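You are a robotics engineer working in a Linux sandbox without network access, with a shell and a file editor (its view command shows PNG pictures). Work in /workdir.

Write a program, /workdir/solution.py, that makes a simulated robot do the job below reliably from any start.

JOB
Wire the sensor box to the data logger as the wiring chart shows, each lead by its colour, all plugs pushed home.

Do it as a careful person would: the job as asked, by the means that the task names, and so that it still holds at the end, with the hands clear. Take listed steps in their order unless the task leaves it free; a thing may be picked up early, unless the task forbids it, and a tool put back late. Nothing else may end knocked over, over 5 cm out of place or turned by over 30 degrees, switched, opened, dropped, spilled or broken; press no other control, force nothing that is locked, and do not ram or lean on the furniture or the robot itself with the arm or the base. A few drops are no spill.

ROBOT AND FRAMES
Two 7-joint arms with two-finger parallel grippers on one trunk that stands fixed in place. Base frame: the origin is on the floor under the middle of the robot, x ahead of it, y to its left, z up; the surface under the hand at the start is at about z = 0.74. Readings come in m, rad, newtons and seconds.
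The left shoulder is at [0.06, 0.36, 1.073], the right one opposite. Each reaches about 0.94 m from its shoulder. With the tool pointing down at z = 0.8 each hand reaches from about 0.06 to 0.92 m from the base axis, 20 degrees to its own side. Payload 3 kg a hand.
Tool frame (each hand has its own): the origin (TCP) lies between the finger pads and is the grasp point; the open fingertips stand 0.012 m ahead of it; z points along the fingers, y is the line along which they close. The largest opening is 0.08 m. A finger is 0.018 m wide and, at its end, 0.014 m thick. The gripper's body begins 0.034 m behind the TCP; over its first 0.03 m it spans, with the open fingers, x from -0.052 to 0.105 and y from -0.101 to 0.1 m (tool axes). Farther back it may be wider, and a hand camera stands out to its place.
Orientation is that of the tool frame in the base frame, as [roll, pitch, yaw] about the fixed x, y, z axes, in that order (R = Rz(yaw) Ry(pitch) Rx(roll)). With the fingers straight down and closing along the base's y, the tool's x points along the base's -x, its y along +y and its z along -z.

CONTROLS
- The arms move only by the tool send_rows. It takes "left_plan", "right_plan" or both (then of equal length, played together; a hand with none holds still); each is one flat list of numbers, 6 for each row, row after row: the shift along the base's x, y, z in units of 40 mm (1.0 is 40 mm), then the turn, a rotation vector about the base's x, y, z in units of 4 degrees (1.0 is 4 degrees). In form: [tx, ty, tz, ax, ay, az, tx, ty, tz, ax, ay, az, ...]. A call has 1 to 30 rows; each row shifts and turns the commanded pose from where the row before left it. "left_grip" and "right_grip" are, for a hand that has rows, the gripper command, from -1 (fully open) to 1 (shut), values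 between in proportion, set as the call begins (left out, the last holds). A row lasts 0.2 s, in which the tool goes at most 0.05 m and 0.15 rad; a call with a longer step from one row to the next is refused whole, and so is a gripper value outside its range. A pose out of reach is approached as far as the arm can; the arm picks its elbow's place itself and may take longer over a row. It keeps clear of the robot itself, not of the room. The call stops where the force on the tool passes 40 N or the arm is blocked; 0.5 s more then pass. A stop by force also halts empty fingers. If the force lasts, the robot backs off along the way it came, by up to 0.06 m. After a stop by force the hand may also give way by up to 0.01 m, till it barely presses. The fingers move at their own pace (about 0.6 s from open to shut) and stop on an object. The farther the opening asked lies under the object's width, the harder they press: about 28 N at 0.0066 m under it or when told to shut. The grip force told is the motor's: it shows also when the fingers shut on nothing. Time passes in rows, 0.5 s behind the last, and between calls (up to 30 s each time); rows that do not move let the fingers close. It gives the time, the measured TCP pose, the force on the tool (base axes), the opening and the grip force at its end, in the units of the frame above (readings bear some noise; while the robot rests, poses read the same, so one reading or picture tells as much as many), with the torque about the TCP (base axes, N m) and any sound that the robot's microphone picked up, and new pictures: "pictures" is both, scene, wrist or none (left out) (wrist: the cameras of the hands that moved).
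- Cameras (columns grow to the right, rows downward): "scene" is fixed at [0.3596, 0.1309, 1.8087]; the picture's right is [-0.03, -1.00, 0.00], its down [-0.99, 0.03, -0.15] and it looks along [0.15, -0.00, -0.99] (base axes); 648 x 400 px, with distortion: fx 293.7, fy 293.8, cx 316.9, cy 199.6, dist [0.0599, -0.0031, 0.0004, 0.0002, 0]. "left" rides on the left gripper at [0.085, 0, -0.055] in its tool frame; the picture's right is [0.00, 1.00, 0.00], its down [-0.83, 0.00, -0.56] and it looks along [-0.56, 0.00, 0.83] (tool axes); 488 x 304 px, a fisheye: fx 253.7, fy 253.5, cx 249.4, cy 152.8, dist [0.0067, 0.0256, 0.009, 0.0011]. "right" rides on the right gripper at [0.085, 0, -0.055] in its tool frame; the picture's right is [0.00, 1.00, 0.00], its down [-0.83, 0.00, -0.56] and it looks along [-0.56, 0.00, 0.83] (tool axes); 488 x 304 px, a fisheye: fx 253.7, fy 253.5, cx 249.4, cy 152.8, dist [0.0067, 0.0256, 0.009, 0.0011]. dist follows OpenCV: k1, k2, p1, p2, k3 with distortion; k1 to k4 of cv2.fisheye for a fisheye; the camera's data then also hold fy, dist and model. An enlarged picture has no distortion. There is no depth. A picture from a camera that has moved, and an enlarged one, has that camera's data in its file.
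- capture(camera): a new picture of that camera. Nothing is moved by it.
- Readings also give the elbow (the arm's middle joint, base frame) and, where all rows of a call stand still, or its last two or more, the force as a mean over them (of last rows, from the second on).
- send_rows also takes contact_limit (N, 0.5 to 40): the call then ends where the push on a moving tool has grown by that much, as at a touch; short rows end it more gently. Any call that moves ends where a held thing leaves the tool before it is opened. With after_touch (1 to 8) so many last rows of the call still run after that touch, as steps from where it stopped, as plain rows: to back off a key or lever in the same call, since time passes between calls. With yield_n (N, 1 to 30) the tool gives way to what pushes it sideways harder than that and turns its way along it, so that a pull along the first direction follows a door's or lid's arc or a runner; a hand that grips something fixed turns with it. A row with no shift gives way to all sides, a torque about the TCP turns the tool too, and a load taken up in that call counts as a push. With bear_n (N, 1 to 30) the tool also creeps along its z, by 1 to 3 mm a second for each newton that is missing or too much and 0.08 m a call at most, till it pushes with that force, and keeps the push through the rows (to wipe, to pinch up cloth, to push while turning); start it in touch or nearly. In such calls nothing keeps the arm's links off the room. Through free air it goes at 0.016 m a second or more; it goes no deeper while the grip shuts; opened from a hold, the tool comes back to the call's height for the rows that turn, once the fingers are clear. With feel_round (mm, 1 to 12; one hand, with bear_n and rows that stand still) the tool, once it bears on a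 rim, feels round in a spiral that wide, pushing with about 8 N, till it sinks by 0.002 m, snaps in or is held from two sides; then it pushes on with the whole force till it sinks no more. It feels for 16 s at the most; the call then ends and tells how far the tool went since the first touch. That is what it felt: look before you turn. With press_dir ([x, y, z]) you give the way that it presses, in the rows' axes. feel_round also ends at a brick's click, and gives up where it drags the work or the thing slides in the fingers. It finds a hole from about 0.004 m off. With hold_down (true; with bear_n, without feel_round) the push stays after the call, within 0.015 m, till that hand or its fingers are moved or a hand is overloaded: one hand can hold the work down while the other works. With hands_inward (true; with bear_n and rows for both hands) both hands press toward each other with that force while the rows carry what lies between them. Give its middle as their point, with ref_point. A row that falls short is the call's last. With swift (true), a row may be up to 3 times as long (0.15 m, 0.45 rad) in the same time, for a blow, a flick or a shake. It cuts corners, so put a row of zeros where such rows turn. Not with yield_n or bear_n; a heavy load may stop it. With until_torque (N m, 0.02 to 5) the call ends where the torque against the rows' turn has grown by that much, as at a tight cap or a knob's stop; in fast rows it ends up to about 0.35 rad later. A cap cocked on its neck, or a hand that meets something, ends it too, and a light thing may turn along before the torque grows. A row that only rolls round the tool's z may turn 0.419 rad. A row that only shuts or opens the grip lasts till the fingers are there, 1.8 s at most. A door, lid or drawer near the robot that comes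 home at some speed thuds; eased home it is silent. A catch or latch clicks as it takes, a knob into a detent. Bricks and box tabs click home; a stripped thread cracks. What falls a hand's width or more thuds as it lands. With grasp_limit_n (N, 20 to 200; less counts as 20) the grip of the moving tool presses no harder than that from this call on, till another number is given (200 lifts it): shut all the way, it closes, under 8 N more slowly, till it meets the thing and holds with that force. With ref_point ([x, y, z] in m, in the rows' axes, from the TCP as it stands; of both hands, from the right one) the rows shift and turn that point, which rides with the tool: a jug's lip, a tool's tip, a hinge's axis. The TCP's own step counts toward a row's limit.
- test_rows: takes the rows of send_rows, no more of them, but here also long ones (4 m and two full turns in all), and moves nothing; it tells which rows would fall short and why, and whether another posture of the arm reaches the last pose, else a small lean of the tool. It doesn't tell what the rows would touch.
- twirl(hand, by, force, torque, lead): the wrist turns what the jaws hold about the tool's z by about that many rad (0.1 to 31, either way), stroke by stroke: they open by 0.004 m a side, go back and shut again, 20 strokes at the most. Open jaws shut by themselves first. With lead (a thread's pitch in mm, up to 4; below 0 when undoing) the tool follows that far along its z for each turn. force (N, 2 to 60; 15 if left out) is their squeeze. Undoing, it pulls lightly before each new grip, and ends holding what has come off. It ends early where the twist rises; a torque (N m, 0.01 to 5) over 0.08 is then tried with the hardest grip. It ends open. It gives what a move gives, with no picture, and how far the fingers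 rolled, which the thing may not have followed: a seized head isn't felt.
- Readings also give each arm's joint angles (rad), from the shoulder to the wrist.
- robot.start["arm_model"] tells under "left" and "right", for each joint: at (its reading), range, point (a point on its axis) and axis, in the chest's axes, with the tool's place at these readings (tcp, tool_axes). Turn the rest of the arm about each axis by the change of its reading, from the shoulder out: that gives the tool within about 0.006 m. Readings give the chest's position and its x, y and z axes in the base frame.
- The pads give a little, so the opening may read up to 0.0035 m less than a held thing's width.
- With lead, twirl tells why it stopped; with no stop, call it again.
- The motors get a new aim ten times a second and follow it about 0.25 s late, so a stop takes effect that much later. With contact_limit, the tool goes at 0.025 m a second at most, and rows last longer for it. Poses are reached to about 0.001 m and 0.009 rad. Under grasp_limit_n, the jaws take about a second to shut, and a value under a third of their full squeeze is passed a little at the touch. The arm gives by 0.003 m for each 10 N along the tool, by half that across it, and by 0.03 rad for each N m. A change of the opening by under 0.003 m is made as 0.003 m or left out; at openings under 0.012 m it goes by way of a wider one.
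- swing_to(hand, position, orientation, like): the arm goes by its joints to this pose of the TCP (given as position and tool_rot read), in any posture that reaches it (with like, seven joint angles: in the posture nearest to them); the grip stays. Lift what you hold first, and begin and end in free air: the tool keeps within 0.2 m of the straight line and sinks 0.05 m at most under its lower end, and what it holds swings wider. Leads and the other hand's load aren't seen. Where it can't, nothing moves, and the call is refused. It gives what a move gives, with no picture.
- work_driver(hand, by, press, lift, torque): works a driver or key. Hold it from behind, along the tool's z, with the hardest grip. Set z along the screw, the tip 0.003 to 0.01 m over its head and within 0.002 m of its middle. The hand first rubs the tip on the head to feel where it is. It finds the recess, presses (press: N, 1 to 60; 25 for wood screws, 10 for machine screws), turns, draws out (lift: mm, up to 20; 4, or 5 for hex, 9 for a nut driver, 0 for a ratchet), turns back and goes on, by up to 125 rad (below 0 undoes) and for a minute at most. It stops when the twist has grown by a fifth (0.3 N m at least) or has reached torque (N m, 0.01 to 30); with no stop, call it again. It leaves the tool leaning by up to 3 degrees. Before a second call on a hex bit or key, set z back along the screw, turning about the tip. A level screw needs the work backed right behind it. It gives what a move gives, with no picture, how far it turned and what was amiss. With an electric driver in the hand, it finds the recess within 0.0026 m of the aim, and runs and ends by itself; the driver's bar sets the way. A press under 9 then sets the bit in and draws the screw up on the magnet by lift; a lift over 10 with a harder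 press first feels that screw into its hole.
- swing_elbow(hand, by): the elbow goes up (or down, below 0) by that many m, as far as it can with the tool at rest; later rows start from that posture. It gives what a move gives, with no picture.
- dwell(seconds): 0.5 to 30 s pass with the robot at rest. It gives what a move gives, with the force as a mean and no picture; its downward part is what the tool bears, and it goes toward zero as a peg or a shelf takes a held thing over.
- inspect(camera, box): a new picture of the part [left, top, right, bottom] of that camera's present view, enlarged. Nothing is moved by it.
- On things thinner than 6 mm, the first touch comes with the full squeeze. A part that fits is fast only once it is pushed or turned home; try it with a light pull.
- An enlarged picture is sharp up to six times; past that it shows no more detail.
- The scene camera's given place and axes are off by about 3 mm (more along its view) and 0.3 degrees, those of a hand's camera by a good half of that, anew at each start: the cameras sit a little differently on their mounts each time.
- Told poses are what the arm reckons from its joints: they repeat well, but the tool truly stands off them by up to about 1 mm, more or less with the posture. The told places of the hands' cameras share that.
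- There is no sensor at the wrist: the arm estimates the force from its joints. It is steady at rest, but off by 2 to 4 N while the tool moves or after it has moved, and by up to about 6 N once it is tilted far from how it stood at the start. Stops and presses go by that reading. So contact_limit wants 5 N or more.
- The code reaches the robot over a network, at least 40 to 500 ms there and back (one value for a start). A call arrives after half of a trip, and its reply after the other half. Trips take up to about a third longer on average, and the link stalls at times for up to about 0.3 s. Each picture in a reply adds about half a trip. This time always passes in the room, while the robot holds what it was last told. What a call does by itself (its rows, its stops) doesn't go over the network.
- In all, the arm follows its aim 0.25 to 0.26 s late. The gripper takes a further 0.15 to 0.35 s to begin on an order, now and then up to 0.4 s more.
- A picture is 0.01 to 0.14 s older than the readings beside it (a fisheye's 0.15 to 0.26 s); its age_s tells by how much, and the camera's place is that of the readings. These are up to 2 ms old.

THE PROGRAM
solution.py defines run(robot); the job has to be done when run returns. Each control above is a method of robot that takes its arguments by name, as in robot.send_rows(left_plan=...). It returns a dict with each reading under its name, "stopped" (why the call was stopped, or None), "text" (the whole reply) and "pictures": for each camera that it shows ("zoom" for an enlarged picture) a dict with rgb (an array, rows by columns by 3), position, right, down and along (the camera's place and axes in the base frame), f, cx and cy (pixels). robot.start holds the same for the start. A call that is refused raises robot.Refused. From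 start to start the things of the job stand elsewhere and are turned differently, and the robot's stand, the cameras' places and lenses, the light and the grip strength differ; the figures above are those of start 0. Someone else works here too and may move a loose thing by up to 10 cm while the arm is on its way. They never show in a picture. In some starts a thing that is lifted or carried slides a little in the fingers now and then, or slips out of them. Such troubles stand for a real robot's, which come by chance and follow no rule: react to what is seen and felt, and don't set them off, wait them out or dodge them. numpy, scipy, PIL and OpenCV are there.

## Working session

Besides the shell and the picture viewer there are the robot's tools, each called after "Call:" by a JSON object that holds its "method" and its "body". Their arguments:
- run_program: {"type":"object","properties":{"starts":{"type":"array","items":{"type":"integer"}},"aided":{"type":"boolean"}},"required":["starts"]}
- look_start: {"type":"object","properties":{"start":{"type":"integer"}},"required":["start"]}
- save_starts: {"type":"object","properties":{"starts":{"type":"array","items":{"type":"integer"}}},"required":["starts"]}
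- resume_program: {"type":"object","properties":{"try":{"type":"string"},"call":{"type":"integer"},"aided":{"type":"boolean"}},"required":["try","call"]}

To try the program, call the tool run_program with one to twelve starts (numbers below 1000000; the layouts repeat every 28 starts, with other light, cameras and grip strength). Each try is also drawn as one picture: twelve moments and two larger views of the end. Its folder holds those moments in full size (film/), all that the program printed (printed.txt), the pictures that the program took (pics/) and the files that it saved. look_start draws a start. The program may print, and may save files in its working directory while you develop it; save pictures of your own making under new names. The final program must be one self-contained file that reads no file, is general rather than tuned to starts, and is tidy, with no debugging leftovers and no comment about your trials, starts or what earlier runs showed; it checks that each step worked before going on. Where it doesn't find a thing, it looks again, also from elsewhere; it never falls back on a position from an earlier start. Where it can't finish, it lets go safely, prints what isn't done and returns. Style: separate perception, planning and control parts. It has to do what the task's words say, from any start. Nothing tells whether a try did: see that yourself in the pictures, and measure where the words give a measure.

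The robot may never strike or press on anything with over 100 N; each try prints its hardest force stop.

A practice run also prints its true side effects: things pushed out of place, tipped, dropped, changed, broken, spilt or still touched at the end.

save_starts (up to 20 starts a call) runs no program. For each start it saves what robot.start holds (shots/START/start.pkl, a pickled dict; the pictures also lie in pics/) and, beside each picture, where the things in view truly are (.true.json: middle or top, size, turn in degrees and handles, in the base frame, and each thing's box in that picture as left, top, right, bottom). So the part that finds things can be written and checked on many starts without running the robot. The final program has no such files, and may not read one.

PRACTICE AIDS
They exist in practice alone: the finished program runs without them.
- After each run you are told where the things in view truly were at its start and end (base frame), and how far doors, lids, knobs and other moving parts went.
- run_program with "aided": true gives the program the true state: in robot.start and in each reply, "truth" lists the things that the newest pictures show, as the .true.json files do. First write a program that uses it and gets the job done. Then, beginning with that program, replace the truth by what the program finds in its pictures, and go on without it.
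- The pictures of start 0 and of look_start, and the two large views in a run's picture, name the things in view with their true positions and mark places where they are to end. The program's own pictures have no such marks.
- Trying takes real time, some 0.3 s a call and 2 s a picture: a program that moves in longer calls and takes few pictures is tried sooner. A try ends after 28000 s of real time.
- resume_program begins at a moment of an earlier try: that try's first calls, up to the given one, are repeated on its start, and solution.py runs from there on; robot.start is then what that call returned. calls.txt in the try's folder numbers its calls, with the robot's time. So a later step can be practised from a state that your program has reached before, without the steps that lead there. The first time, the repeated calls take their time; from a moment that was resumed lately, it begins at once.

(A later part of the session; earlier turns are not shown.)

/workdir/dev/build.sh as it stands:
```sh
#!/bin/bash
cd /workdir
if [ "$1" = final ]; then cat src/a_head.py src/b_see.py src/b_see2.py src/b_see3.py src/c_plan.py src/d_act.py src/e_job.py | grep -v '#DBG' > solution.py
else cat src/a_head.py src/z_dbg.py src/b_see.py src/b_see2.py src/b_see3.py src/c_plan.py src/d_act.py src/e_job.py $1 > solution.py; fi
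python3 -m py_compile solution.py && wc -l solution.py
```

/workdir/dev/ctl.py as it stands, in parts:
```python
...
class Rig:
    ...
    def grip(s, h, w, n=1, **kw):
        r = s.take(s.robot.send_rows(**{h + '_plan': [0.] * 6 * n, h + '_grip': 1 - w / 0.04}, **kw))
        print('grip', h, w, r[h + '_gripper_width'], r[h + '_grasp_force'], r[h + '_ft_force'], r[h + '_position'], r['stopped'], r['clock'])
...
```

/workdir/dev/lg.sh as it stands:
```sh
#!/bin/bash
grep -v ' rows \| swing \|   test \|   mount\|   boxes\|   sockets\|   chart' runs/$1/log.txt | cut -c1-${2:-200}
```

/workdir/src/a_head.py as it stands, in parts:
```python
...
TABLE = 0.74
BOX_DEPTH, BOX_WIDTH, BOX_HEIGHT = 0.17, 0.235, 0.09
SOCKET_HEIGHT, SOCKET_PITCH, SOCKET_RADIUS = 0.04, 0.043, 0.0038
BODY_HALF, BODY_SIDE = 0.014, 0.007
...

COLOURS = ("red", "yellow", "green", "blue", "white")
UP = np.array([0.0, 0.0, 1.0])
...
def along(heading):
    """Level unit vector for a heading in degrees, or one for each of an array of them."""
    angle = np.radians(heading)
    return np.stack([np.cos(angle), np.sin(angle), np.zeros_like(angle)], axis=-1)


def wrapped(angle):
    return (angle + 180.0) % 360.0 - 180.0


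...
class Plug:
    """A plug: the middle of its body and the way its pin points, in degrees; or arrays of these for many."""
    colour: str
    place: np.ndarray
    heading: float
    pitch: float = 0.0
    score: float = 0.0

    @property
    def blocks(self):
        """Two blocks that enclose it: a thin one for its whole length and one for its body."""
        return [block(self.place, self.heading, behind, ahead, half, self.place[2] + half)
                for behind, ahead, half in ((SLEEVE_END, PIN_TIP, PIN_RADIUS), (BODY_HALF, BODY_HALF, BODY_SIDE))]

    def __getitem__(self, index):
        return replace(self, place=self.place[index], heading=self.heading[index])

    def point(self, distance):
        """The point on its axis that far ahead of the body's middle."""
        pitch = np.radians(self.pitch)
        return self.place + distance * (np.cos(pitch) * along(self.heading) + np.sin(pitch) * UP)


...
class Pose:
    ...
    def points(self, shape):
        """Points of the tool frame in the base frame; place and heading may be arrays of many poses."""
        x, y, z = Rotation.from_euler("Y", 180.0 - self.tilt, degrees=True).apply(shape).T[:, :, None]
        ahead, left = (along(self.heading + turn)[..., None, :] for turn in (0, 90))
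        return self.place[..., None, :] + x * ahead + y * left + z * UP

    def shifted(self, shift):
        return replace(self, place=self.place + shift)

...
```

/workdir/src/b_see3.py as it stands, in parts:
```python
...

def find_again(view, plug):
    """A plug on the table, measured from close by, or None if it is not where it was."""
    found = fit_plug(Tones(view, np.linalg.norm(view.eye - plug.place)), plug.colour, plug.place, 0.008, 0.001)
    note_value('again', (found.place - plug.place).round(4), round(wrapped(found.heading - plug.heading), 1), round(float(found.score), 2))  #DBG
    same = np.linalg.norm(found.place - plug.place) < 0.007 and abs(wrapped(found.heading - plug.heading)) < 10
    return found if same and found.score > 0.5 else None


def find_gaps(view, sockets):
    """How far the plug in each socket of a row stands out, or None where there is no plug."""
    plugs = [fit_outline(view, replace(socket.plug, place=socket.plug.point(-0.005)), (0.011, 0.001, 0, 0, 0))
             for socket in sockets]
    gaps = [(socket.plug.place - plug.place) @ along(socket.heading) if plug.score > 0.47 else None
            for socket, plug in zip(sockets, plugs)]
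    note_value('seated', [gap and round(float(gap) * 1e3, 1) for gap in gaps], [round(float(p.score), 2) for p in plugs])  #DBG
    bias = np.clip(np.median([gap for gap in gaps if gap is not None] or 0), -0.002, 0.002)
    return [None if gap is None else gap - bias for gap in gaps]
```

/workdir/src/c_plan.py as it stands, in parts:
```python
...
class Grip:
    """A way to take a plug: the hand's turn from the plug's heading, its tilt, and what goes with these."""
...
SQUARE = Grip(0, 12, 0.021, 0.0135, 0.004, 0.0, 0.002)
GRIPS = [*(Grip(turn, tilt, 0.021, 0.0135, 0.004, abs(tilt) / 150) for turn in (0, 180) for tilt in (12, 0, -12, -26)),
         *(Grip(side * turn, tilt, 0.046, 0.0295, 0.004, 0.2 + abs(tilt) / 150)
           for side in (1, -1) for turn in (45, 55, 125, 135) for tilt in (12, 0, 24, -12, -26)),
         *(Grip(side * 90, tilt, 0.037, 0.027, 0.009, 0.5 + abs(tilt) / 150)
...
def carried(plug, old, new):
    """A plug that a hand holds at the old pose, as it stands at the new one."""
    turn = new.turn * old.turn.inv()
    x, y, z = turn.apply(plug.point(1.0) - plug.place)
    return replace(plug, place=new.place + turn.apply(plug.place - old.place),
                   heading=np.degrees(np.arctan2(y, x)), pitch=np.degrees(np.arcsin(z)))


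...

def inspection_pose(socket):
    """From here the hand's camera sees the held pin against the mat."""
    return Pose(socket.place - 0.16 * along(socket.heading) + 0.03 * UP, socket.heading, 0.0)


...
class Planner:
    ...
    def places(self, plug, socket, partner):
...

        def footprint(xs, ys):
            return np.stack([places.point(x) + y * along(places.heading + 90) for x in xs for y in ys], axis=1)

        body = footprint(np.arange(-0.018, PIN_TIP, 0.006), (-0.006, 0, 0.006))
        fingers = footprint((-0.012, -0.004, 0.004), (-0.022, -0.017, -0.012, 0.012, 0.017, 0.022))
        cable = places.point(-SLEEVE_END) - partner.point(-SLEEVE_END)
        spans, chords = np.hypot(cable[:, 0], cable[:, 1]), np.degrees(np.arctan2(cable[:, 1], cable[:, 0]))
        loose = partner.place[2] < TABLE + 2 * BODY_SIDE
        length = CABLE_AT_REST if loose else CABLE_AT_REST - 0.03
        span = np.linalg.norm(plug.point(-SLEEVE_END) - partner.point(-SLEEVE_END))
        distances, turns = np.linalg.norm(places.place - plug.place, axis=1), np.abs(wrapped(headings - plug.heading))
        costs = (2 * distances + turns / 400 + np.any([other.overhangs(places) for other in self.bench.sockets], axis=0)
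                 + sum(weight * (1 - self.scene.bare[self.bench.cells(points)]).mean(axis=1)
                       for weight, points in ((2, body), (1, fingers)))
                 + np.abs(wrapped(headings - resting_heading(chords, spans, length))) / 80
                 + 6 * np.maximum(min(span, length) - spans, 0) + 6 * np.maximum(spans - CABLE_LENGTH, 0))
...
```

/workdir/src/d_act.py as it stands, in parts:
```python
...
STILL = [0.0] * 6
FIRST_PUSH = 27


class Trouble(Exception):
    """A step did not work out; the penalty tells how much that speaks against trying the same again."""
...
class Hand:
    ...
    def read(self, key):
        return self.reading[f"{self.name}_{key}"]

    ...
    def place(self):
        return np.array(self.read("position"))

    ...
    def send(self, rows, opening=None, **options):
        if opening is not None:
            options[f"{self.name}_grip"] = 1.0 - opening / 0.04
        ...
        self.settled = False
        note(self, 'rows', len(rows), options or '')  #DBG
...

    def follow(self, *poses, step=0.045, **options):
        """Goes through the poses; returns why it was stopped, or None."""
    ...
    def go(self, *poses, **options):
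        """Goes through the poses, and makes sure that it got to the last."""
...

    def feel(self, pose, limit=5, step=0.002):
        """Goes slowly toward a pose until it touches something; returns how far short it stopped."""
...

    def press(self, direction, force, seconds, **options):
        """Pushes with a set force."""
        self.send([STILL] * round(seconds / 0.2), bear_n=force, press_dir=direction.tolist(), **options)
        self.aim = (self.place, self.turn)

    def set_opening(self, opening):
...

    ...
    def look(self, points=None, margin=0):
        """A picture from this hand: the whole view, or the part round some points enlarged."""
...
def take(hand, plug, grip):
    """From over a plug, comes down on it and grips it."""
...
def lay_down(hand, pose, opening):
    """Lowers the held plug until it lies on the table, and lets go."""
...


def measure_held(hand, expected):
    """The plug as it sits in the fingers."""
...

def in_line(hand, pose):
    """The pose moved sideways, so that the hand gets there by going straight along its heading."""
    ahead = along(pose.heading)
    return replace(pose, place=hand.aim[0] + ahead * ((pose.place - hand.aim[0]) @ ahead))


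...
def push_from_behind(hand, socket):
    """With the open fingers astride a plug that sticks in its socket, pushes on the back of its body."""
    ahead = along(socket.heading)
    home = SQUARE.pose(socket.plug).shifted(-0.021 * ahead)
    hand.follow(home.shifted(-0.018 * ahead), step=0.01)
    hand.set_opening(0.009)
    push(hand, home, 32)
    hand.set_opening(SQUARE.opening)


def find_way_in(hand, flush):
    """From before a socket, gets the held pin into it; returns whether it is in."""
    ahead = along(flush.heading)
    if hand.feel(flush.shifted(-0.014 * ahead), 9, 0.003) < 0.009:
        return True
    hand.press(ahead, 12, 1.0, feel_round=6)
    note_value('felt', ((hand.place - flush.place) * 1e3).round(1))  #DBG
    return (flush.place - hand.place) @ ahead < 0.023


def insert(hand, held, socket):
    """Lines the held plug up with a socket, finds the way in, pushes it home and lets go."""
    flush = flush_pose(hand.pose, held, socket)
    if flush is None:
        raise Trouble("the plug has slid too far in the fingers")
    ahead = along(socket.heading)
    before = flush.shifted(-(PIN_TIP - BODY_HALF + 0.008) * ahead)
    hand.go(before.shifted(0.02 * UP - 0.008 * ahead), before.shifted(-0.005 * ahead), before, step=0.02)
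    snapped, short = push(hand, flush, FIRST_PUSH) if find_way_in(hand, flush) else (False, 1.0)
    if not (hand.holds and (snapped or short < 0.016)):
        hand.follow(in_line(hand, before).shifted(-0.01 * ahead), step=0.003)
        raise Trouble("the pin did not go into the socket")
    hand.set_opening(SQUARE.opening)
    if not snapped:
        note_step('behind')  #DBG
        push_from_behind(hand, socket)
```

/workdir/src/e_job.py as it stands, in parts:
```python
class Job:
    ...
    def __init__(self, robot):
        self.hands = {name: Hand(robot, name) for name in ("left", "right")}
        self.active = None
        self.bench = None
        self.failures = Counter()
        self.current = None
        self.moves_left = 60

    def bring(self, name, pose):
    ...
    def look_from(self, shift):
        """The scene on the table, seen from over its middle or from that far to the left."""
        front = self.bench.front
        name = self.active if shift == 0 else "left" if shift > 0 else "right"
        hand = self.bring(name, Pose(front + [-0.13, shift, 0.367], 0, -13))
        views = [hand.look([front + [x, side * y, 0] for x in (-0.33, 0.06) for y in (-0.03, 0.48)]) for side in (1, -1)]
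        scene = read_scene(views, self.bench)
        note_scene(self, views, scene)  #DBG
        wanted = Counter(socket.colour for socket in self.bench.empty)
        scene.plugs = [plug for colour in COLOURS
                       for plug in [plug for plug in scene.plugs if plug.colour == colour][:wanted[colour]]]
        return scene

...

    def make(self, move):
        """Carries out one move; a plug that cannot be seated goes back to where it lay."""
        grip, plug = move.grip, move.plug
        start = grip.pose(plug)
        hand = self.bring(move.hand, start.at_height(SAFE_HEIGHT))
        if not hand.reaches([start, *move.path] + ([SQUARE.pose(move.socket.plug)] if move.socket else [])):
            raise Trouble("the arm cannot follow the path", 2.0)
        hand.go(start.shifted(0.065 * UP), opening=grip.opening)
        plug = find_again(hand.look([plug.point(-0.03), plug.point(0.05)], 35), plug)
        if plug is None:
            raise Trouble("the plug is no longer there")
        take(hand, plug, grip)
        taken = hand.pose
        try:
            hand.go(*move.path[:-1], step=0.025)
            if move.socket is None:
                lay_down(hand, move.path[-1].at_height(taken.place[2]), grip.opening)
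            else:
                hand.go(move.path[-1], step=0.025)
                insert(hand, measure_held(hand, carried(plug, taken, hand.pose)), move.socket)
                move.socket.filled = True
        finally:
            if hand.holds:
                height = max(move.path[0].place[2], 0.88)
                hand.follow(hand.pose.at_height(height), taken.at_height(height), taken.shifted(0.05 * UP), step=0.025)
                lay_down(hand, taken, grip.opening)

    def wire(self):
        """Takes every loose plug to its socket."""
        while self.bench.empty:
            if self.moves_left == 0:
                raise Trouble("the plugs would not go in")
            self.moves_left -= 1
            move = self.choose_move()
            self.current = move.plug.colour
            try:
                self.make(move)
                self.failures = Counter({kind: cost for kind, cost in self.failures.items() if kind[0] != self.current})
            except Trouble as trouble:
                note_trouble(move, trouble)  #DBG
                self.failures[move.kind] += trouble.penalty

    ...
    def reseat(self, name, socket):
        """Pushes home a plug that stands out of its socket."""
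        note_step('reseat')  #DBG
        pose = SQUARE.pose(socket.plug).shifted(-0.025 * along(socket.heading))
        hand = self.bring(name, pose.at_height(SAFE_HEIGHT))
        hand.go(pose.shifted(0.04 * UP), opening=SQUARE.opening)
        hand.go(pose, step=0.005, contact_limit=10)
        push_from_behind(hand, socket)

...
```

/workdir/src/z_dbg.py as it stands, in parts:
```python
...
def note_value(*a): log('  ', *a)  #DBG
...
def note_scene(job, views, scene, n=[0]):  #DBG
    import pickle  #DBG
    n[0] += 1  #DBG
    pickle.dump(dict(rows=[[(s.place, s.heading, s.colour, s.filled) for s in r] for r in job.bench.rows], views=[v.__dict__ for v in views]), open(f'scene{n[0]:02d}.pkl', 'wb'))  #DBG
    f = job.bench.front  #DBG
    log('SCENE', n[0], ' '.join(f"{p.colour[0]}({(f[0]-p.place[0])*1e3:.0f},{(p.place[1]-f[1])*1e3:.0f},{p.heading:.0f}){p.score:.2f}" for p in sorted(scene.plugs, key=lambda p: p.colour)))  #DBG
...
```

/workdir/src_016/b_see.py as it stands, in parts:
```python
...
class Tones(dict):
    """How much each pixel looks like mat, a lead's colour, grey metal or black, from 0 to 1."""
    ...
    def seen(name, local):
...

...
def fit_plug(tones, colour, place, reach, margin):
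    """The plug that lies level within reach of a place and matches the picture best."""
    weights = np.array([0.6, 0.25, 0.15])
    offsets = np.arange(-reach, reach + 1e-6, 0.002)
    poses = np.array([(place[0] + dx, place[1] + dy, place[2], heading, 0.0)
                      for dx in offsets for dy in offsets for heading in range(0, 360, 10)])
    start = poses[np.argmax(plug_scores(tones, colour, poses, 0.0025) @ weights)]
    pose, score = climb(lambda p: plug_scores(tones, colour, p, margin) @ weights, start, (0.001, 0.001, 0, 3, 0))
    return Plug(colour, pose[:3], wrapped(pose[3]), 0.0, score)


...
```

```bash
cd /workdir && python3 - <<'EOF'
import re
def sub(path, old, new, count=1):
    s=open(path).read()
    assert s.count(old)>=1, (path, old)
    open(path,'w').write(s.replace(old,new,count))

# head: plug remembers where it was seen from
sub('src/a_head.py', '''    score: float = 0.0

    @property
    def blocks''', '''    score: float = 0.0
    seen_from: np.ndarray = None

    @property
    def blocks''')
sub('src/b_see.py', 'return Plug(colour, pose[:3], wrapped(pose[3]), 0.0, score)', 'return Plug(colour, pose[:3], wrapped(pose[3]), 0.0, score, tones.view.eye)')
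s=open('src/b_see3.py').read()
a=s.index('def find_again'); b=s.index('def find_gaps')
s=s[:a]+'''def find_again(view, plug):
    """A plug on the table, measured from close by, or None if it is gone.

    Where this sight of it disagrees with the earlier one, it lies on something: as high as the two sights cross.
    """
    found = fit_plug(Tones(view, np.linalg.norm(view.eye - plug.place)), plug.colour, plug.place, 0.012, 0.001)
    note_value('again', (found.place - plug.place).round(4), round(wrapped(found.heading - plug.heading), 1), round(float(found.score), 2))  #DBG
    miss = found.place - plug.place
    if np.linalg.norm(miss) > 0.007:
        first, second = ((seen.seen_from - seen.place) / (seen.seen_from - seen.place)[2] for seen in (plug, found))
        rise = miss @ (first - second) / (np.square(first - second).sum() + 0.05)
        found.place += second * np.clip(rise, 0, TABLE + 2.5 * BODY_SIDE - found.place[2])
        note_value('rise', round(rise, 4))  #DBG
    return found if found.score > 0.5 else None


'''+s[b:]
open('src/b_see3.py','w').write(s)

# planner
sub('src/c_plan.py', '''Grip(side * turn, tilt, 0.046, 0.0295, 0.004, 0.2 + abs(tilt) / 150)
           for side in (1, -1) for turn in (45, 55, 125, 135) for tilt in (12, 0, 24, -12, -26)),''',
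'''Grip(side * turn, tilt, 0.046, 0.0295, 0.004, cost + abs(tilt) / 150) for side in (1, -1)
           for turn, cost in ((45, 0.35), (55, 0.25), (125, 0.25), (135, 0.35)) for tilt in (12, 0, 24, -12, -26)),''')
sub('src/c_plan.py', 'loose = partner.place[2] < TABLE + 2 * BODY_SIDE', 'loose = partner.place[2] < TABLE + SOCKET_HEIGHT - BODY_SIDE')
sub('src/c_plan.py', '''def inspection_pose(socket):''', '''def viewpoint(pose, plug, front):
    """Over a grip's pose, and far enough back for the camera to see the plug past the boxes' top edge."""
    pose = pose.shifted(0.065 * UP)
    ahead, _, up = pose.points([CAMERA])[0] - plug.place
    room = max(front[0] - plug.place[0] - 0.012, 0) * up / BOX_HEIGHT
    return pose.shifted([min(0, room - ahead), 0, 0])


def inspection_pose(socket):''')
sub('src/a_head.py', '''COLOURS = (''', '''CAMERA = (0.085, 0.0, -0.055)
COLOURS = (''')

# control
sub('src/d_act.py', '''FIRST_PUSH = 27
''', '''# Newtons: the hardest push on a plug, and the pull at which a carried one counts as caught.
PUSH_LIMIT, CARRY_LIMIT = 32, 14
''')
sub('src/d_act.py', '''    def press(self, direction''', '''    def nudge(self, shift):
        """Shifts the commanded pose a little, whether or not the tool can follow; returns why it was stopped, or None."""
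        stopped = self.send([[*shift / 0.04, 0, 0, 0]])
        self.aim = (self.place, self.turn) if stopped else (self.aim[0] + shift, self.aim[1])
        return stopped

    def press(self, direction''')
s=open('src/d_act.py').read()
a=s.index('def in_line'); b=s.index('def find_way_in')
s=s[:a]+'''def shortfall(hand, pose):
    """How far a pose lies ahead of the hand, along the pose's heading."""
    return (pose.place - hand.place) @ along(pose.heading)


def push(hand, home):
    """Pushes on by small steps, to a little past the snap or as far as it goes; returns whether the plug snapped in."""
    ahead, snaps = along(home.heading), []
    for _ in range(30):
        stopped = hand.nudge(0.0015 * ahead)
        snaps.append("snap" in hand.reading["text"])
        if stopped or any(snaps[:-2]) or np.linalg.norm(hand.read("ft_force")) > PUSH_LIMIT \\
                or shortfall(hand, home) < -0.004:
            break
    hand.nudge(ahead * ((hand.place - hand.aim[0]) @ ahead))
    note_value('home', any(snaps), len(snaps), ((hand.place - home.place) * 1e3).round(1), hand.read('grasp_force'))  #DBG
    return any(snaps)


def push_from_behind(hand, socket):
    """With the open fingers astride a plug that sticks in its socket, pushes on the back of its body."""
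    ahead = along(socket.heading)
    home = SQUARE.pose(socket.plug).shifted(-0.021 * ahead)
    hand.follow(home.shifted(-0.018 * ahead), step=0.01)
    hand.set_opening(0.009)
    push(hand, home)
    hand.set_opening(SQUARE.opening)


'''+s[b:]
open('src/d_act.py','w').write(s)
sub('src/d_act.py', 'return (flush.place - hand.place) @ ahead < 0.023', 'return shortfall(hand, flush) < 0.023')
s=open('src/d_act.py').read()
a=s.index('    hand.go(before.shifted(0.02 * UP'); b=s.index('    hand.set_opening(SQUARE.opening)\n    if not snapped')
s=s[:a]+'''    hand.go(before.shifted(0.02 * UP - 0.008 * ahead), before.shifted(-0.005 * ahead), before, **GENTLY)
    snapped = find_way_in(hand, flush) and push(hand, flush)
    if not (hand.holds and (snapped or shortfall(hand, flush) < 0.016)):
        hand.follow(replace(flush, place=hand.aim[0] + (shortfall(hand, before) - 0.01) * ahead), step=0.003)
        raise Trouble("the pin did not go into the socket")
'''+s[b:]
s=s.replace('''# Newtons: the hardest push on a plug, and the pull at which a carried one counts as caught.
PUSH_LIMIT, CARRY_LIMIT = 32, 14
''','''PUSH_LIMIT = 32
# A plug is carried so that the hand stops where it or its cable catches on something.
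GENTLY = {"step": 0.015, "contact_limit": 14}
''')
open('src/d_act.py','w').write(s)

# job
s=open('src/e_job.py').read()
a=s.index('        hand.go(start.shifted(0.065 * UP)'); b=s.index('    def wire(self)')
s=s[:a]+'''        hand.go(viewpoint(start, plug, self.bench.front), opening=grip.opening)
        plug = self.confirm(hand, plug)
        take(hand, plug, grip)
        passed = [hand.pose]
        try:
            for pose in move.path if move.socket else move.path[:-1]:
                hand.go(pose, **GENTLY)
                passed.append(pose)
            if move.socket:
                insert(hand, measure_held(hand, carried(plug, passed[0], hand.pose)), move.socket)
                move.socket.filled = True
            else:
                lay_down(hand, move.path[-1].shifted((passed[0].place - start.place) * UP), grip.opening)
        finally:
            if hand.holds:
                for pose in passed[:0:-1]:
                    hand.follow(pose, **GENTLY)
                lay_down(hand, passed[0], grip.opening)

'''+s[b:]
s=s.replace('''    def make(self, move):''','''    def confirm(self, hand, plug):
        """The plug under the hand, measured from close by; if it lies otherwise than planned, that is kept in mind."""
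        found = find_again(hand.look([plug.point(-0.03), plug.point(0.05)], 35), plug)
        if found is None:
            raise Trouble("the plug is no longer there")
        if np.linalg.norm(found.place - plug.place) > 0.007 or abs(wrapped(found.heading - plug.heading)) > 10:
            self.corrections = [(plug, found)]
            raise Trouble("the plug lies otherwise than it seemed", 0.2)
        return found

    def make(self, move):''')
s=s.replace('''        self.current = None
''','''        self.current = None
        self.corrections = []
''')
s=s.replace('''        wanted = Counter(''','''        for seemed, found in self.corrections:
            scene.plugs = [found if plug.colour == seemed.colour and np.linalg.norm(plug.place - seemed.place) < 0.005
                           else plug for plug in scene.plugs]
        wanted = Counter(''')
s=s.replace('''            self.current = move.plug.colour
''','''            self.current, self.corrections = move.plug.colour, []
''')
s=s.replace('''        hand.go(pose.shifted(0.04 * UP), opening=SQUARE.opening)
        hand.go(pose, step=0.005, contact_limit=10)
        push_from_behind(hand, socket)''','''        hand.go(pose.shifted(0.04 * UP), opening=SQUARE.opening)
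        if hand.feel(pose, 10, 0.005) < 0.004:
            push_from_behind(hand, socket)''')
open('src/e_job.py','w').write(s)
EOF
sed -i 's/pickle.dump(dict(rows/pickle.dump(dict(rows/' src/z_dbg.py; grep -n "hand.go(before" -A8 src/d_act.py; dev/build.sh
```

```text
247:    hand.go(before.shifted(0.02 * UP - 0.008 * ahead), before.shifted(-0.005 * ahead), before, **GENTLY)
248-    snapped = find_way_in(hand, flush) and push(hand, flush)
249-    if not (hand.holds and (snapped or shortfall(hand, flush) < 0.016)):
250-        hand.follow(replace(flush, place=hand.aim[0] + (shortfall(hand, before) - 0.01) * ahead), step=0.003)
251-        raise Trouble("the pin did not go into the socket")
252-    hand.set_opening(SQUARE.opening)
253-    if not snapped:
254-        note_step('behind')  #DBG
255-        push_from_behind(hand, socket)
1375 solution.py
```

```bash
cd /workdir && python3 - <<'EOF'
def sub(path, old, new, count=1):
    s=open(path).read()
    assert s.count(old)>=1, (path, old)
    open(path,'w').write(s.replace(old,new,count))
p='src/e_job.py'
sub(p,'self.corrections = [(plug, found)]','self.corrections[plug.colour] = plug, found')
sub(p,'''it seemed", 0.2)
''','''it seemed", 0.2)
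        self.corrections.pop(plug.colour, None)
''')
sub(p,'self.corrections = []','self.corrections = {}')
sub(p,'in self.corrections:','in self.corrections.values():')
sub(p,'self.current, self.corrections = move.plug.colour, []','self.current = move.plug.colour')
EOF
dev/build.sh
```

```text
1376 solution.py
```

Call:
{"method": "run_program", "body": {"starts": [1,2,4,6,7,8]}}

```text
start 1: the program ran to its end; ended at 691 s after 466 calls; force stops 0; side effects: none; picture: runs/021_start1/film.png
truly, at the start (base frame, m): red lead middle [0.612, 0.124, 0.743]; red plug middle [0.607, 0.382, 0.747], turned -92.0 degrees; red plug middle [0.617, -0.135, 0.747], turned -85.0 degrees; yellow lead middle [0.481, 0.079, 0.743]; yellow plug middle [0.496, 0.337, 0.747], turned -95.0 degrees; yellow plug middle [0.467, -0.179, 0.747], turned -89.0 degrees; white lead middle [0.574, 0.063, 0.743]; white plug middle [0.574, 0.322, 0.747], turned -70.0 degrees; white plug middle [0.574, -0.195, 0.747], turned -87.0 degrees; green lead middle [0.7, -0.001, 0.743]; green plug middle [0.667, 0.256, 0.747], turned -69.0 degrees; green plug middle [0.733, -0.257, 0.747], turned -75.0 degrees; blue lead middle [0.526, 0.057, 0.743]; blue plug middle [0.532, 0.316, 0.747], turned -84.0 degrees; blue plug middle [0.521, -0.201, 0.747], turned -86.0 degrees; coil condenser middle [0.7, 0.473, 0.819], turned -180.0 degrees
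truly, at the end (base frame, m): red lead middle [0.632, 0.134, 0.756]; red plug middle [0.731, 0.312, 0.78], turned 23.0 degrees; red plug middle [0.731, -0.046, 0.78], turned -177.0 degrees; yellow lead middle [0.601, 0.159, 0.76]; yellow plug middle [0.731, 0.269, 0.78], turned -160.0 degrees; yellow plug middle [0.731, 0.04, 0.78], turned 116.0 degrees; white lead middle [0.63, 0.051, 0.763]; white plug middle [0.731, 0.226, 0.78], turned 15.0 degrees; white plug middle [0.732, -0.132, 0.78], turned -96.0 degrees; green lead middle [0.6, 0.102, 0.755]; green plug middle [0.731, 0.183, 0.78], turned 0.0 degrees; green plug middle [0.731, -0.003, 0.78], turned -126.0 degrees; blue lead middle [0.602, 0.036, 0.758]; blue plug middle [0.731, 0.14, 0.78], turned -15.0 degrees; blue plug middle [0.731, -0.089, 0.78], turned -59.0 degrees; dropping funnel middle [0.58, 0.469, 0.808], turned -180.0 degrees
g125 g135 G g90 G R R W W B B Y Y

start 2: the program ran to its end; ended at 1163 s after 811 calls; force stops 0; side effects: none; picture: runs/021_start2/film.png
truly, at the start (base frame, m): red lead middle [0.563, -0.027, 0.743]; red plug middle [0.567, 0.232, 0.747], turned -94.0 degrees; red plug middle [0.559, -0.285, 0.747], turned -87.0 degrees; yellow lead middle [0.443, -0.078, 0.743]; yellow plug middle [0.45, 0.18, 0.747], turned -93.0 degrees; yellow plug middle [0.437, -0.337, 0.747], turned -87.0 degrees; white lead middle [0.527, -0.054, 0.743]; white plug middle [0.527, 0.205, 0.747], turned -71.0 degrees; white plug middle [0.527, -0.312, 0.747], turned -87.0 degrees; green lead middle [0.618, -0.05, 0.743]; green plug middle [0.617, 0.208, 0.747], turned -76.0 degrees; green plug middle [0.619, -0.309, 0.747], turned -82.0 degrees; blue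 lead middle [0.488, -0.038, 0.743]; blue plug middle [0.495, 0.22, 0.747], turned -85.0 degrees; blue plug middle [0.48, -0.297, 0.747], turned -86.0 degrees; long roller middle [0.449, -0.427, 0.758], turned -90.0 degrees
truly, at the end (base frame, m): red lead middle [0.582, -0.014, 0.756]; red plug middle [0.681, 0.162, 0.78], turned 4.0 degrees; red plug middle [0.681, -0.196, 0.78], turned -20.0 degrees; yellow lead middle [0.552, 0.013, 0.758]; yellow plug middle [0.681, 0.119, 0.78], turned 5.0 degrees; yellow plug middle [0.681, -0.11, 0.78], turned 21.0 degrees; white lead middle [0.584, -0.092, 0.756]; white plug middle [0.681, 0.076, 0.78], turned -83.0 degrees; white plug middle [0.682, -0.282, 0.78], turned -83.0 degrees; green lead middle [0.608, -0.034, 0.759]; green plug middle [0.681, 0.033, 0.78], turned 145.0 degrees; green plug middle [0.682, -0.153, 0.78], turned 112.0 degrees; blue lead middle [0.552, -0.117, 0.757]; blue plug middle [0.681, -0.01, 0.78], turned 45.0 degrees; blue plug middle [0.681, -0.239, 0.78], turned -5.0 degrees; long roller middle [0.449, -0.547, 0.758], turned -90.0 degrees
g135 g125 g125 G G!( slid too far in the fingers) G!(fingers did not get the plug) G!(fingers did not get the plug) g180!(fingers did not get the plug) g0!(fingers did not get the plug) g180!(fingers did not get the plug) g180!(fingers did not get the plug) g0!(fingers did not get the plug) g180!(fingers did not get the plug) g0!(fingers did not get the plug) g125 G!(fingers did not get the plug) G!(fingers did not get the plug) G!(fingers did not get the plug) G!(fingers did not get the plug) g180!(fingers did not get the plug) g0!(fingers did not get the plug) g180 g90 G R r180 R W W B B Y Y

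start 4: the program ran to its end; ended at 777 s after 505 calls; force stops 0; side effects: none; picture: runs/021_start4/film.png
truly, at the start (base frame, m): red lead middle [0.52, 0.057, 0.743]; red plug middle [0.521, 0.316, 0.747], turned -93.0 degrees; red plug middle [0.52, -0.201, 0.747], turned -86.0 degrees; yellow lead middle [0.366, 0.101, 0.743]; yellow plug middle [0.362, 0.36, 0.747], turned -91.0 degrees; yellow plug middle [0.371, -0.157, 0.747], turned -85.0 degrees; white lead middle [0.479, 0.071, 0.743]; white plug middle [0.481, 0.33, 0.747], turned -71.0 degrees; white plug middle [0.477, -0.187, 0.747], turned -87.0 degrees; green lead middle [0.601, 0.001, 0.743]; green plug middle [0.566, 0.257, 0.747], turned -69.0 degrees; green plug middle [0.636, -0.255, 0.747], turned -75.0 degrees; blue lead middle [0.421, 0.115, 0.743]; blue plug middle [0.421, 0.373, 0.747], turned -83.0 degrees; blue plug middle [0.421, -0.144, 0.747], turned -84.0 degrees; coil condenser middle [0.6, 0.472, 0.819], turned 180.0 degrees
truly, at the end (base frame, m): red lead middle [0.533, 0.132, 0.757]; red plug middle [0.631, 0.312, 0.78], turned -165.0 degrees; red plug middle [0.631, -0.046, 0.78], turned -177.0 degrees; yellow lead middle [0.502, 0.159, 0.758]; yellow plug middle [0.631, 0.269, 0.78], turned -153.0 degrees; yellow plug middle [0.631, 0.04, 0.78], turned -152.0 degrees; white lead middle [0.53, 0.051, 0.759]; white plug middle [0.631, 0.226, 0.78], turned -143.0 degrees; white plug middle [0.631, -0.132, 0.78], turned 172.0 degrees; green lead middle [0.515, 0.107, 0.756]; green plug middle [0.631, 0.183, 0.78], turned 56.0 degrees; green plug middle [0.631, -0.003, 0.78], turned -167.0 degrees; blue lead middle [0.502, 0.032, 0.757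]; blue plug middle [0.631, 0.14, 0.78], turned 19.0 degrees; blue plug middle [0.631, -0.089, 0.78], turned -144.0 degrees; dropping funnel middle [0.48, 0.469, 0.808], turned 180.0 degrees
g125 g0 g90 G g125 G R!( met something over the plug) R R W W B B Y Y

start 6: the program ran to its end; ended at 858 s after 505 calls; force stops 0; side effects: none; picture: runs/021_start6/film.png
truly, at the start (base frame, m): red lead middle [0.544, 0.081, 0.743]; red plug middle [0.603, 0.333, 0.747], turned -98.0 degrees; red plug middle [0.482, -0.169, 0.747], turned -79.0 degrees; yellow lead middle [0.33, -0.018, 0.743]; yellow plug middle [0.332, 0.24, 0.747], turned -92.0 degrees; yellow plug middle [0.328, -0.277, 0.747], turned -86.0 degrees; white lead middle [0.458, -0.018, 0.743]; white plug middle [0.45, 0.241, 0.747], turned -67.0 degrees; white plug middle [0.465, -0.276, 0.747], turned -86.0 degrees; green lead middle [0.529, -0.003, 0.743]; green plug middle [0.52, 0.252, 0.747], turned -50.0 degrees; green plug middle [0.532, -0.259, 0.747], turned -84.0 degrees; blue lead middle [0.375, -0.051, 0.743]; blue plug middle [0.373, 0.207, 0.747], turned -83.0 degrees; blue plug middle [0.376, -0.31, 0.747], turned -84.0 degrees; coil condenser middle [0.55, 0.373, 0.819], turned -180.0 degrees
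truly, at the end (base frame, m): red lead middle [0.483, 0.037, 0.756]; red plug middle [0.581, 0.212, 0.78], turned -31.0 degrees; red plug middle [0.582, -0.146, 0.78], turned -153.0 degrees; yellow lead middle [0.451, 0.059, 0.76]; yellow plug middle [0.581, 0.169, 0.78], turned 162.0 degrees; yellow plug middle [0.581, -0.06, 0.78], turned 103.0 degrees; white lead middle [0.48, -0.049, 0.763]; white plug middle [0.581, 0.126, 0.78], turned 32.0 degrees; white plug middle [0.581, -0.232, 0.78], turned -89.0 degrees; green lead middle [0.449, 0.003, 0.755]; green plug middle [0.581, 0.083, 0.78], turned 60.0 degrees; green plug middle [0.581, -0.103, 0.78], turned 128.0 degrees; blue lead middle [0.452, -0.065, 0.758]; blue plug middle [0.581, 0.04, 0.78], turned 71.0 degrees; blue plug middle [0.581, -0.189, 0.78], turned 98.0 degrees; dropping funnel middle [0.43, 0.369, 0.808], turned -180.0 degrees
r55 r0 r55 R g55 G g55 G R W W B B Y Y

start 7: the program ran to its end; ended at 876 s after 532 calls; force stops 0; side effects: none; picture: runs/021_start7/film.png
truly, at the start (base frame, m): red lead middle [0.557, -0.035, 0.744]; red plug middle [0.518, 0.216, 0.747], turned -77.0 degrees; red plug middle [0.609, -0.285, 0.747], turned -61.0 degrees; yellow lead middle [0.376, -0.026, 0.743]; yellow plug middle [0.364, 0.232, 0.747], turned -89.0 degrees; yellow plug middle [0.388, -0.284, 0.747], turned -83.0 degrees; white lead middle [0.474, 0.026, 0.743]; white plug middle [0.48, 0.284, 0.747], turned -71.0 degrees; white plug middle [0.469, -0.233, 0.747], turned -88.0 degrees; green lead middle [0.552, -0.048, 0.743]; green plug middle [0.552, 0.211, 0.747], turned 2.0 degrees; green plug middle [0.558, -0.307, 0.747], turned -82.0 degrees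; blue lead middle [0.415, -0.025, 0.743]; blue plug middle [0.404, 0.233, 0.747], turned -80.0 degrees; blue plug middle [0.427, -0.284, 0.747], turned -82.0 degrees; coil condenser middle [0.6, 0.372, 0.819], turned 180.0 degrees
truly, at the end (base frame, m): red lead middle [0.533, 0.025, 0.761]; red plug middle [0.631, 0.212, 0.78], turned -60.0 degrees; red plug middle [0.631, -0.146, 0.78], turned -142.0 degrees; yellow lead middle [0.501, 0.058, 0.759]; yellow plug middle [0.631, 0.169, 0.78], turned 161.0 degrees; yellow plug middle [0.631, -0.06, 0.78], turned -167.0 degrees; white lead middle [0.538, -0.04, 0.758]; white plug middle [0.631, 0.126, 0.78], turned 7.0 degrees; white plug middle [0.631, -0.232, 0.78], turned 8.0 degrees; green lead middle [0.5, -0.028, 0.756]; green plug middle [0.631, 0.083, 0.78], turned -16.0 degrees; green plug middle [0.631, -0.103, 0.78], turned -149.0 degrees; blue lead middle [0.502, -0.066, 0.759]; blue plug middle [0.631, 0.04, 0.78], turned 51.0 degrees; blue plug middle [0.631, -0.189, 0.78], turned -154.0 degrees; dropping funnel middle [0.48, 0.369, 0.808], turned 180.0 degrees
r125!( met something over the plug) r55 r90 R r180 g125 g125 G G R W W B B Y Y

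start 8: the program ran to its end; ended at 1067 s after 614 calls; force stops 0; side effects: none; picture: runs/021_start8/film.png
truly, at the start (base frame, m): red lead middle [0.526, 0.108, 0.743]; red plug middle [0.52, 0.366, 0.747], turned -92.0 degrees; red plug middle [0.532, -0.151, 0.747], turned -85.0 degrees; yellow lead middle [0.386, 0.067, 0.743]; yellow plug middle [0.394, 0.326, 0.747], turned -93.0 degrees; yellow plug middle [0.378, -0.191, 0.747], turned -88.0 degrees; white lead middle [0.488, 0.052, 0.743]; white plug middle [0.477, 0.31, 0.747], turned -68.0 degrees; white plug middle [0.499, -0.206, 0.747], turned -84.0 degrees; green lead middle [0.574, 0.119, 0.743]; green plug middle [0.563, 0.378, 0.747], turned -74.0 degrees; green plug middle [0.585, -0.139, 0.747], turned -80.0 degrees; blue lead middle [0.425, 0.056, 0.743]; blue plug middle [0.433, 0.314, 0.747], turned -85.0 degrees; blue plug middle [0.418, -0.202, 0.747], turned -86.0 degrees; thrust ring middle [0.58, -0.285, 0.744], turned -90.0 degrees
truly, at the end (base frame, m): red lead middle [0.532, 0.131, 0.757]; red plug middle [0.631, 0.312, 0.78], turned 166.0 degrees; red plug middle [0.631, -0.046, 0.78], turned 106.0 degrees; yellow lead middle [0.502, 0.16, 0.758]; yellow plug middle [0.631, 0.269, 0.78], turned 165.0 degrees; yellow plug middle [0.631, 0.04, 0.78], turned 127.0 degrees; white lead middle [0.531, 0.052, 0.759]; white plug middle [0.631, 0.226, 0.78], turned -131.0 degrees; white plug middle [0.631, -0.132, 0.78], turned 180.0 degrees; green lead middle [0.516, 0.108, 0.757]; green plug middle [0.631, 0.183, 0.78], turned -16.0 degrees; green plug middle [0.631, -0.003, 0.78], turned 173.0 degrees; blue lead middle [0.502, 0.032, 0.757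]; blue plug middle [0.631, 0.14, 0.78], turned -99.0 degrees; blue plug middle [0.632, -0.089, 0.78], turned 171.0 degrees; dropping funnel middle [0.48, 0.469, 0.808], turned -180.0 degrees
g125 g125 g125 G!(the plug is no longer there) G!(the plug is no longer there) G!(the plug is no longer there) g0 G G!( slid too far in the fingers) g180 G r55 R r55 R W W B b125 B Y Y
```

```bash
cd /workdir; dev/lg.sh 021_start2 170 | head -64; grep -n -A12 'MOVE g' runs/021_start2/log.txt | grep "_grip': 1.0" | cut -c1-130
```

```text
SCENE 1 b(206,-226,-91)0.94 b(189,271,88)0.92 g(67,-239,-90)0.87 g(66,260,89)0.82 r(127,-214,-91)0.95 r(117,283,89)0.88 w(159,-241,-90)0.95 w(157,256,89)0.83 y(248,-266,-
MOVE g(66,260,89)L g-135/0 [(67, 260, 790, 89), (150, 210, 790, 70), (150, 210, 756, 70)] cost 1.2
   again [-0.0011 -0.0021  0.    ] -0.3 0.95
SCENE 2 b(206,-226,-92)0.94 b(190,271,88)0.93 g(74,-231,-104)0.85 g(144,214,132)0.81 r(128,-214,-90)0.95 r(118,283,88)0.88 w(159,-242,-90)0.94 w(157,260,87)0.67 y(249,-26
MOVE g(74,-231,-104)R g125/0 [(75, -231, 790, -104), (110, -231, 790, -104), (110, -170, 790, -40), (110, -170, 756, -40)] cost 1.4
   again [0.0018 0.0006 0.    ] 1.1 0.93
SCENE 3 b(205,-226,-92)0.94 b(188,271,88)0.91 g(119,-214,-119)0.80 g(143,209,124)0.80 r(116,283,88)0.88 r(146,-213,110)0.59 w(159,-242,-90)0.87 w(156,260,86)0.65 y(234,23
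MOVE g(119,-214,-119)R g125/-26 [(114, -213, 790, -119), (108, -266, 790, -60), (108, -266, 759, -60)] cost 0.8
   again [0.0009 0.0008 0.    ] -0.2 0.95
SCENE 4 b(205,-226,-91)0.94 b(188,271,88)0.91 g(109,-272,-71)0.85 g(143,208,123)0.82 r(116,282,89)0.89 r(145,-214,-96)0.78 w(159,-242,-90)0.85 w(156,256,87)0.68 y(234,231
MOVE g(109,-272,-71)R insert [(111, -267, 810, -71), (159, -92, 810, 0), (159, -92, 810, 0)] cost 0.0
   again [ 0.     -0.0002  0.    ] -0.3 0.95
   held tip [0.7 0.4 2.9] head -0.2 pitch 4.0 0.75
   felt [-11.4  -0.3   0.7]
   home True 12 [-0.4 -0.2  0.9] 43.2
SCENE 5 b(205,-226,-91)0.93 b(188,271,88)0.92 g(144,209,125)0.79 r(116,282,89)0.88 r(145,-214,-95)0.78 w(159,-242,-91)0.85 w(156,256,87)0.69 y(234,231,89)0.96 y(248,-266,
MOVE g(144,209,125)R insert [(141, 205, 810, 125), (161, 94, 810, 0), (161, 94, 810, 0)] cost 0.1
   again [-0.0044  0.0038  0.    ] 2.1 0.7
   held tip [-6.5  0.4 10.5] head -0.1 pitch 6.6 0.73
TROUBLE the plug has slid too far in the fingers
SCENE 6 b(188,271,88)0.93 b(205,-226,-91)0.93 g(145,208,125)0.79 r(116,282,88)0.90 r(145,-214,-95)0.79 w(159,-242,-90)0.87 w(155,258,87)0.72 y(234,231,89)0.96 y(248,-266,
MOVE g(145,208,125)R insert [(142, 204, 810, 125), (161, 94, 810, 0), (161, 94, 810, 0)] cost 0.6
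   again [-0.0023  0.0013  0.    ] 2.1 0.57
TROUBLE the fingers did not get the plug
SCENE 7 b(205,-226,-92)0.93 b(188,271,88)0.90 g(145,210,122)0.79 r(116,283,89)0.87 r(145,-213,-95)0.77 w(159,-242,-91)0.86 w(155,256,86)0.68 y(234,232,89)0.97 y(248,-266,
MOVE g(145,210,122)R insert [(143, 206, 810, 122), (161, 94, 810, 0), (161, 94, 810, 0)] cost 1.1
   again [-0.0058  0.0024  0.    ] -0.5 0.65
TROUBLE the fingers did not get the plug
SCENE 8 b(205,-226,-92)0.93 b(188,272,87)0.91 g(147,209,121)0.79 r(116,283,89)0.89 r(145,-214,-95)0.78 w(159,-242,-90)0.86 w(156,256,84)0.69 y(234,232,88)0.96 y(248,-266,
MOVE g(147,209,121)L g180/0 [(147, 209, 790, 121), (220, 190, 790, 70), (220, 190, 756, 70)] cost 0.6
   again [-0.0004 -0.0065  0.    ] -2.4 0.59
TROUBLE the fingers did not get the plug
SCENE 9 b(206,-226,-91)0.94 b(189,271,88)0.91 g(149,208,118)0.78 r(117,283,90)0.88 r(146,-213,-95)0.79 w(160,-241,-90)0.86 w(155,256,81)0.73 y(248,-265,-91)0.97 y(235,231
MOVE g(149,208,118)R g0/0 [(149, 207, 790, 118), (220, 190, 790, 70), (220, 190, 756, 70)] cost 0.6
   again [-0.0033  0.0009  0.    ] -1.1 0.66
TROUBLE the fingers did not get the plug
SCENE 10 b(205,-226,-92)0.93 b(188,271,88)0.92 g(150,207,117)0.78 r(116,283,90)0.88 r(145,-214,-95)0.80 w(159,-242,-91)0.86 w(154,256,79)0.74 y(234,231,88)0.96 y(248,-266
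MOVE g(150,207,117)L g180/12 [(151, 210, 790, 117), (219, 193, 790, 70), (219, 193, 758, 70)] cost 0.6
   again [ 0.0024 -0.0056  0.    ] 3.2 0.54
TROUBLE the fingers did not get the plug
SCENE 11 b(206,-226,-92)0.94 b(190,271,88)0.92 g(151,210,120)0.78 r(117,282,90)0.88 r(146,-213,-95)0.79 w(160,-241,-90)0.87 w(155,256,80)0.72 y(249,-266,-92)0.96 y(236,23
MOVE g(151,210,120)L g180/-12 [(150, 209, 790, 120), (221, 178, 790, 70), (221, 178, 758, 70)] cost 0.7
   again [ 0.0011 -0.0053  0.    ] -0.3 0.62
TROUBLE the fingers did not get the plug
SCENE 12 b(206,-226,-92)0.93 b(189,271,88)0.92 g(151,210,119)0.79 r(117,283,90)0.87 r(146,-213,-95)0.80 w(160,-241,-91)0.85 w(155,256,79)0.72 y(249,-266,-91)0.96 y(236,23
MOVE g(151,210,119)R g0/12 [(149, 208, 790, 119), (221, 187, 790, 70), (221, 187, 758, 70)] cost 0.7
   again [-0.0027  0.0004  0.    ] -0.8 0.63
TROUBLE the fingers did not get the plug
SCENE 13 b(205,-226,-92)0.93 b(188,272,88)0.91 g(151,210,117)0.77 r(116,283,90)0.89 r(145,-214,-96)0.79 w(160,-242,-91)0.85 w(154,257,81)0.71 y(234,232,88)0.96 y(248,-266
MOVE g(151,210,117)L g180/-26 [(149, 206, 790, 117), (222, 186, 790, 70), (222, 186, 759, 70)] cost 0.7
   again [-0.0013 -0.0038  0.    ] -0.4 0.65
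TROUBLE the fingers did not get the plug
SCENE 14 b(206,-226,-92)0.94 b(189,271,88)0.91 g(152,209,116)0.78 r(117,283,90)0.88 r(146,-213,-95)0.79 w(160,-241,-91)0.87 w(157,257,80)0.73 y(249,-266,-91)0.97 y(235,23
MOVE g(152,209,116)R g0/-12 [(153, 211, 790, 116), (219, 192, 790, 70), (219, 192, 758, 70)] cost 0.7
   again [ 0.0004 -0.0011  0.    ] 1.6 0.64
TROUBLE the fingers did not get the plug
SCENE 15 b(205,-226,-92)0.93 b(188,271,88)0.92 g(150,210,117)0.79 r(116,283,89)0.87 r(145,-214,-95)0.77 w(160,-242,-90)0.85 w(155,258,81)0.73 y(234,231,88)0.96 y(248,-266
MOVE g(150,210,117)L g125/0 [(150, 210, 790, 117), (220, 170, 790, 70), (220, 170, 756, 70)] cost 0.9
   again [-0.0024 -0.0037  0.    ] 2.9 0.7
SCENE 16 b(206,-226,-92)0.94 b(189,271,89)0.92 g(217,171,69)0.73 r(117,285,86)0.88 r(145,-210,-98)0.83 w(162,-230,-88)0.92 w(181,202,19)0.87 y(249,-261,-90)0.95 y(237,238
MOVE g(217,171,69)R insert [(219, 167, 810, 69), (161, 94, 810, 0), (161, 94, 810, 0)] cost 0.0
   again [0.0026 0.0032 0.    ] -1.8 0.63
TROUBLE the fingers did not get the plug
SCENE 17 b(205,-226,-92)0.93 b(188,272,88)0.92 g(215,171,74)0.75 r(116,285,86)0.87 r(144,-210,-97)0.82 w(161,-231,-88)0.91 w(182,206,25)0.89 y(238,239,85)0.96 y(248,-261,
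29-    46.7 l rows 1 {'left_grip': 1.0} -> [0.6165 0.1973 0.7563] -46.1 0.1 F [-2.5, 0.4, 3.9] w 0.013 q [ 0.27  0.64  0.01  2.07 
47-    78.5 r rows 1 {'right_grip': 1.0} -> [ 0.6119 -0.2914  0.7559] 21.8 0.1 F [-0.2, 0.7, -1.2] w 0.013 q [ 0.27  0.61 -0.13  2
65-    110.7 r rows 1 {'right_grip': 1.0} -> [ 0.5719 -0.2729  0.7595] 5.9 -25.8 F [-2.9, -0.5, -1.3] w 0.0286 q [0.14 0.67 0.02 1
82-    138.3 r rows 1 {'right_grip': 1.0} -> [ 0.5739 -0.3284  0.7573] -71.1 12.1 F [-1.3, -0.2, -1.5] w 0.013 q [ 0.24  0.53 -0.1
117-    191.4 r rows 1 {'right_grip': 1.0} -> [0.5392 0.1483 0.758 ] 126.8 12.0 F [-1.4, 0.8, 3.8] w 0.0132 q [ 0.5   0.93  0.32  
140-    235.1 r rows 1 {'right_grip': 1.0} -> [0.5404 0.145  0.7578] 126.8 12.0 F [-0.5, -0.8, 1.3] w 0.0184 q [ 0.5   0.93  0.33 
154-    256.4 r rows 1 {'right_grip': 1.0} -> [0.5361 0.1475 0.7578] 121.8 12.0 F [-1.0, -1.4, 3.0] w 0.0181 q [ 0.5   0.92  0.33 
169-    279.1 l rows 1 {'left_grip': 1.0} -> [0.5361 0.1421 0.7563] -61.5 -0.1 F [-3.1, -1.0, 1.9] w 0.018 q [ 0.12  0.57  0.26  2
184-    302.6 r rows 1 {'right_grip': 1.0} -> [0.5319 0.1478 0.7564] 116.8 0.0 F [-1.0, -0.9, 1.6] w 0.018 q [ 0.8   0.89  0.02  1
199-    325.9 l rows 1 {'left_grip': 1.0} -> [0.5353 0.1441 0.7579] -59.8 12.0 F [-1.3, -0.8, 4.6] w 0.0184 q [ 0.33  0.54  0.14  
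213-    348.4 l rows 1 {'left_grip': 1.0} -> [0.5358 0.1433 0.7578] -60.1 -12.0 F [-1.6, -0.2, 3.9] w 0.0181 q [ 0.59  0.58 -0.13 
228-    373.3 r rows 1 {'right_grip': 1.0} -> [0.5328 0.1481 0.7587] 118.1 12.0 F [-0.9, 0.8, 0.6] w 0.018 q [ 0.61  0.88  0.21  1
243-    397.9 l rows 1 {'left_grip': 1.0} -> [0.534  0.1416 0.7586] -63.2 -26.2 F [-1.1, -0.4, 2.6] w 0.0181 q [ 0.81  0.68 -0.31 
258-    422.6 r rows 1 {'right_grip': 1.0} -> [0.5316 0.1494 0.7586] 118.0 -12.1 F [0.2, 1.5, -0.3] w 0.0183 q [ 1.02  0.94 -0.2  
273-    447.9 l rows 1 {'left_grip': 1.0} -> [0.5321 0.1463 0.7564] -115.3 0.2 F [-0.9, -0.4, 3.1] w 0.0319 q [ 0.24  0.55  0.16  
292-    484.6 r rows 1 {'right_grip': 1.0} -> [0.4678 0.1086 0.7615] 68.0 12.0 F [1.5, -0.8, 0.0] w 0.0181 q [ 0.75  0.69  0.1   2
306-    503.9 r rows 1 {'right_grip': 1.0} -> [0.4691 0.1109 0.7581] 73.5 12.1 F [0.8, -0.4, 1.1] w 0.0184 q [ 0.72  0.7   0.13  2
320-    523.8 r rows 1 {'right_grip': 1.0} -> [0.4693 0.1104 0.7581] 76.7 12.0 F [0.2, -1.3, 0.2] w 0.0184 q [ 0.72  0.7   0.13  2
335-    546.9 l rows 1 {'left_grip': 1.0} -> [0.4687 0.1103 0.7586] 78.7 11.9 F [-1.5, -1.9, 1.6] w 0.0181 q [-1.33 -1.06  2.08  2
349-    568.5 l rows 1 {'left_grip': 1.0} -> [0.4666 0.1084 0.7563] -104.6 0.1 F [-2.6, -0.1, 1.6] w 0.0181 q [ 0.42  0.48  0.1   
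364-    592.7 r rows 1 {'right_grip': 1.0} -> [0.4669 0.1163 0.7568] 77.5 0.1 F [0.9, -0.4, 1.0] w 0.0181 q [ 0.83  0.73  0.03  1.
380-    614.4 l rows 1 {'left_grip': 1.0} -> [0.4631 0.1169 0.763 ] -104.0 12.1 F [-3.1, -0.7, 4.1] w 0.0127 q [ 0.44  0.45  0.13 
399-    649.1 r rows 1 {'right_grip': 1.0} -> [0.5141 0.1426 0.7675] 157.2 11.9 F [0.5, -1.2, 0.0] w 0.0266 q [ 0.56  0.88  0.28  
416-    680.0 r rows 1 {'right_grip': 1.0} -> [0.4417 0.0661 0.7589] 90.0 11.9 F [0.8, 1.4, 1.4] w 0.0132 q [ 0.65  0.62  0.18  2.
```

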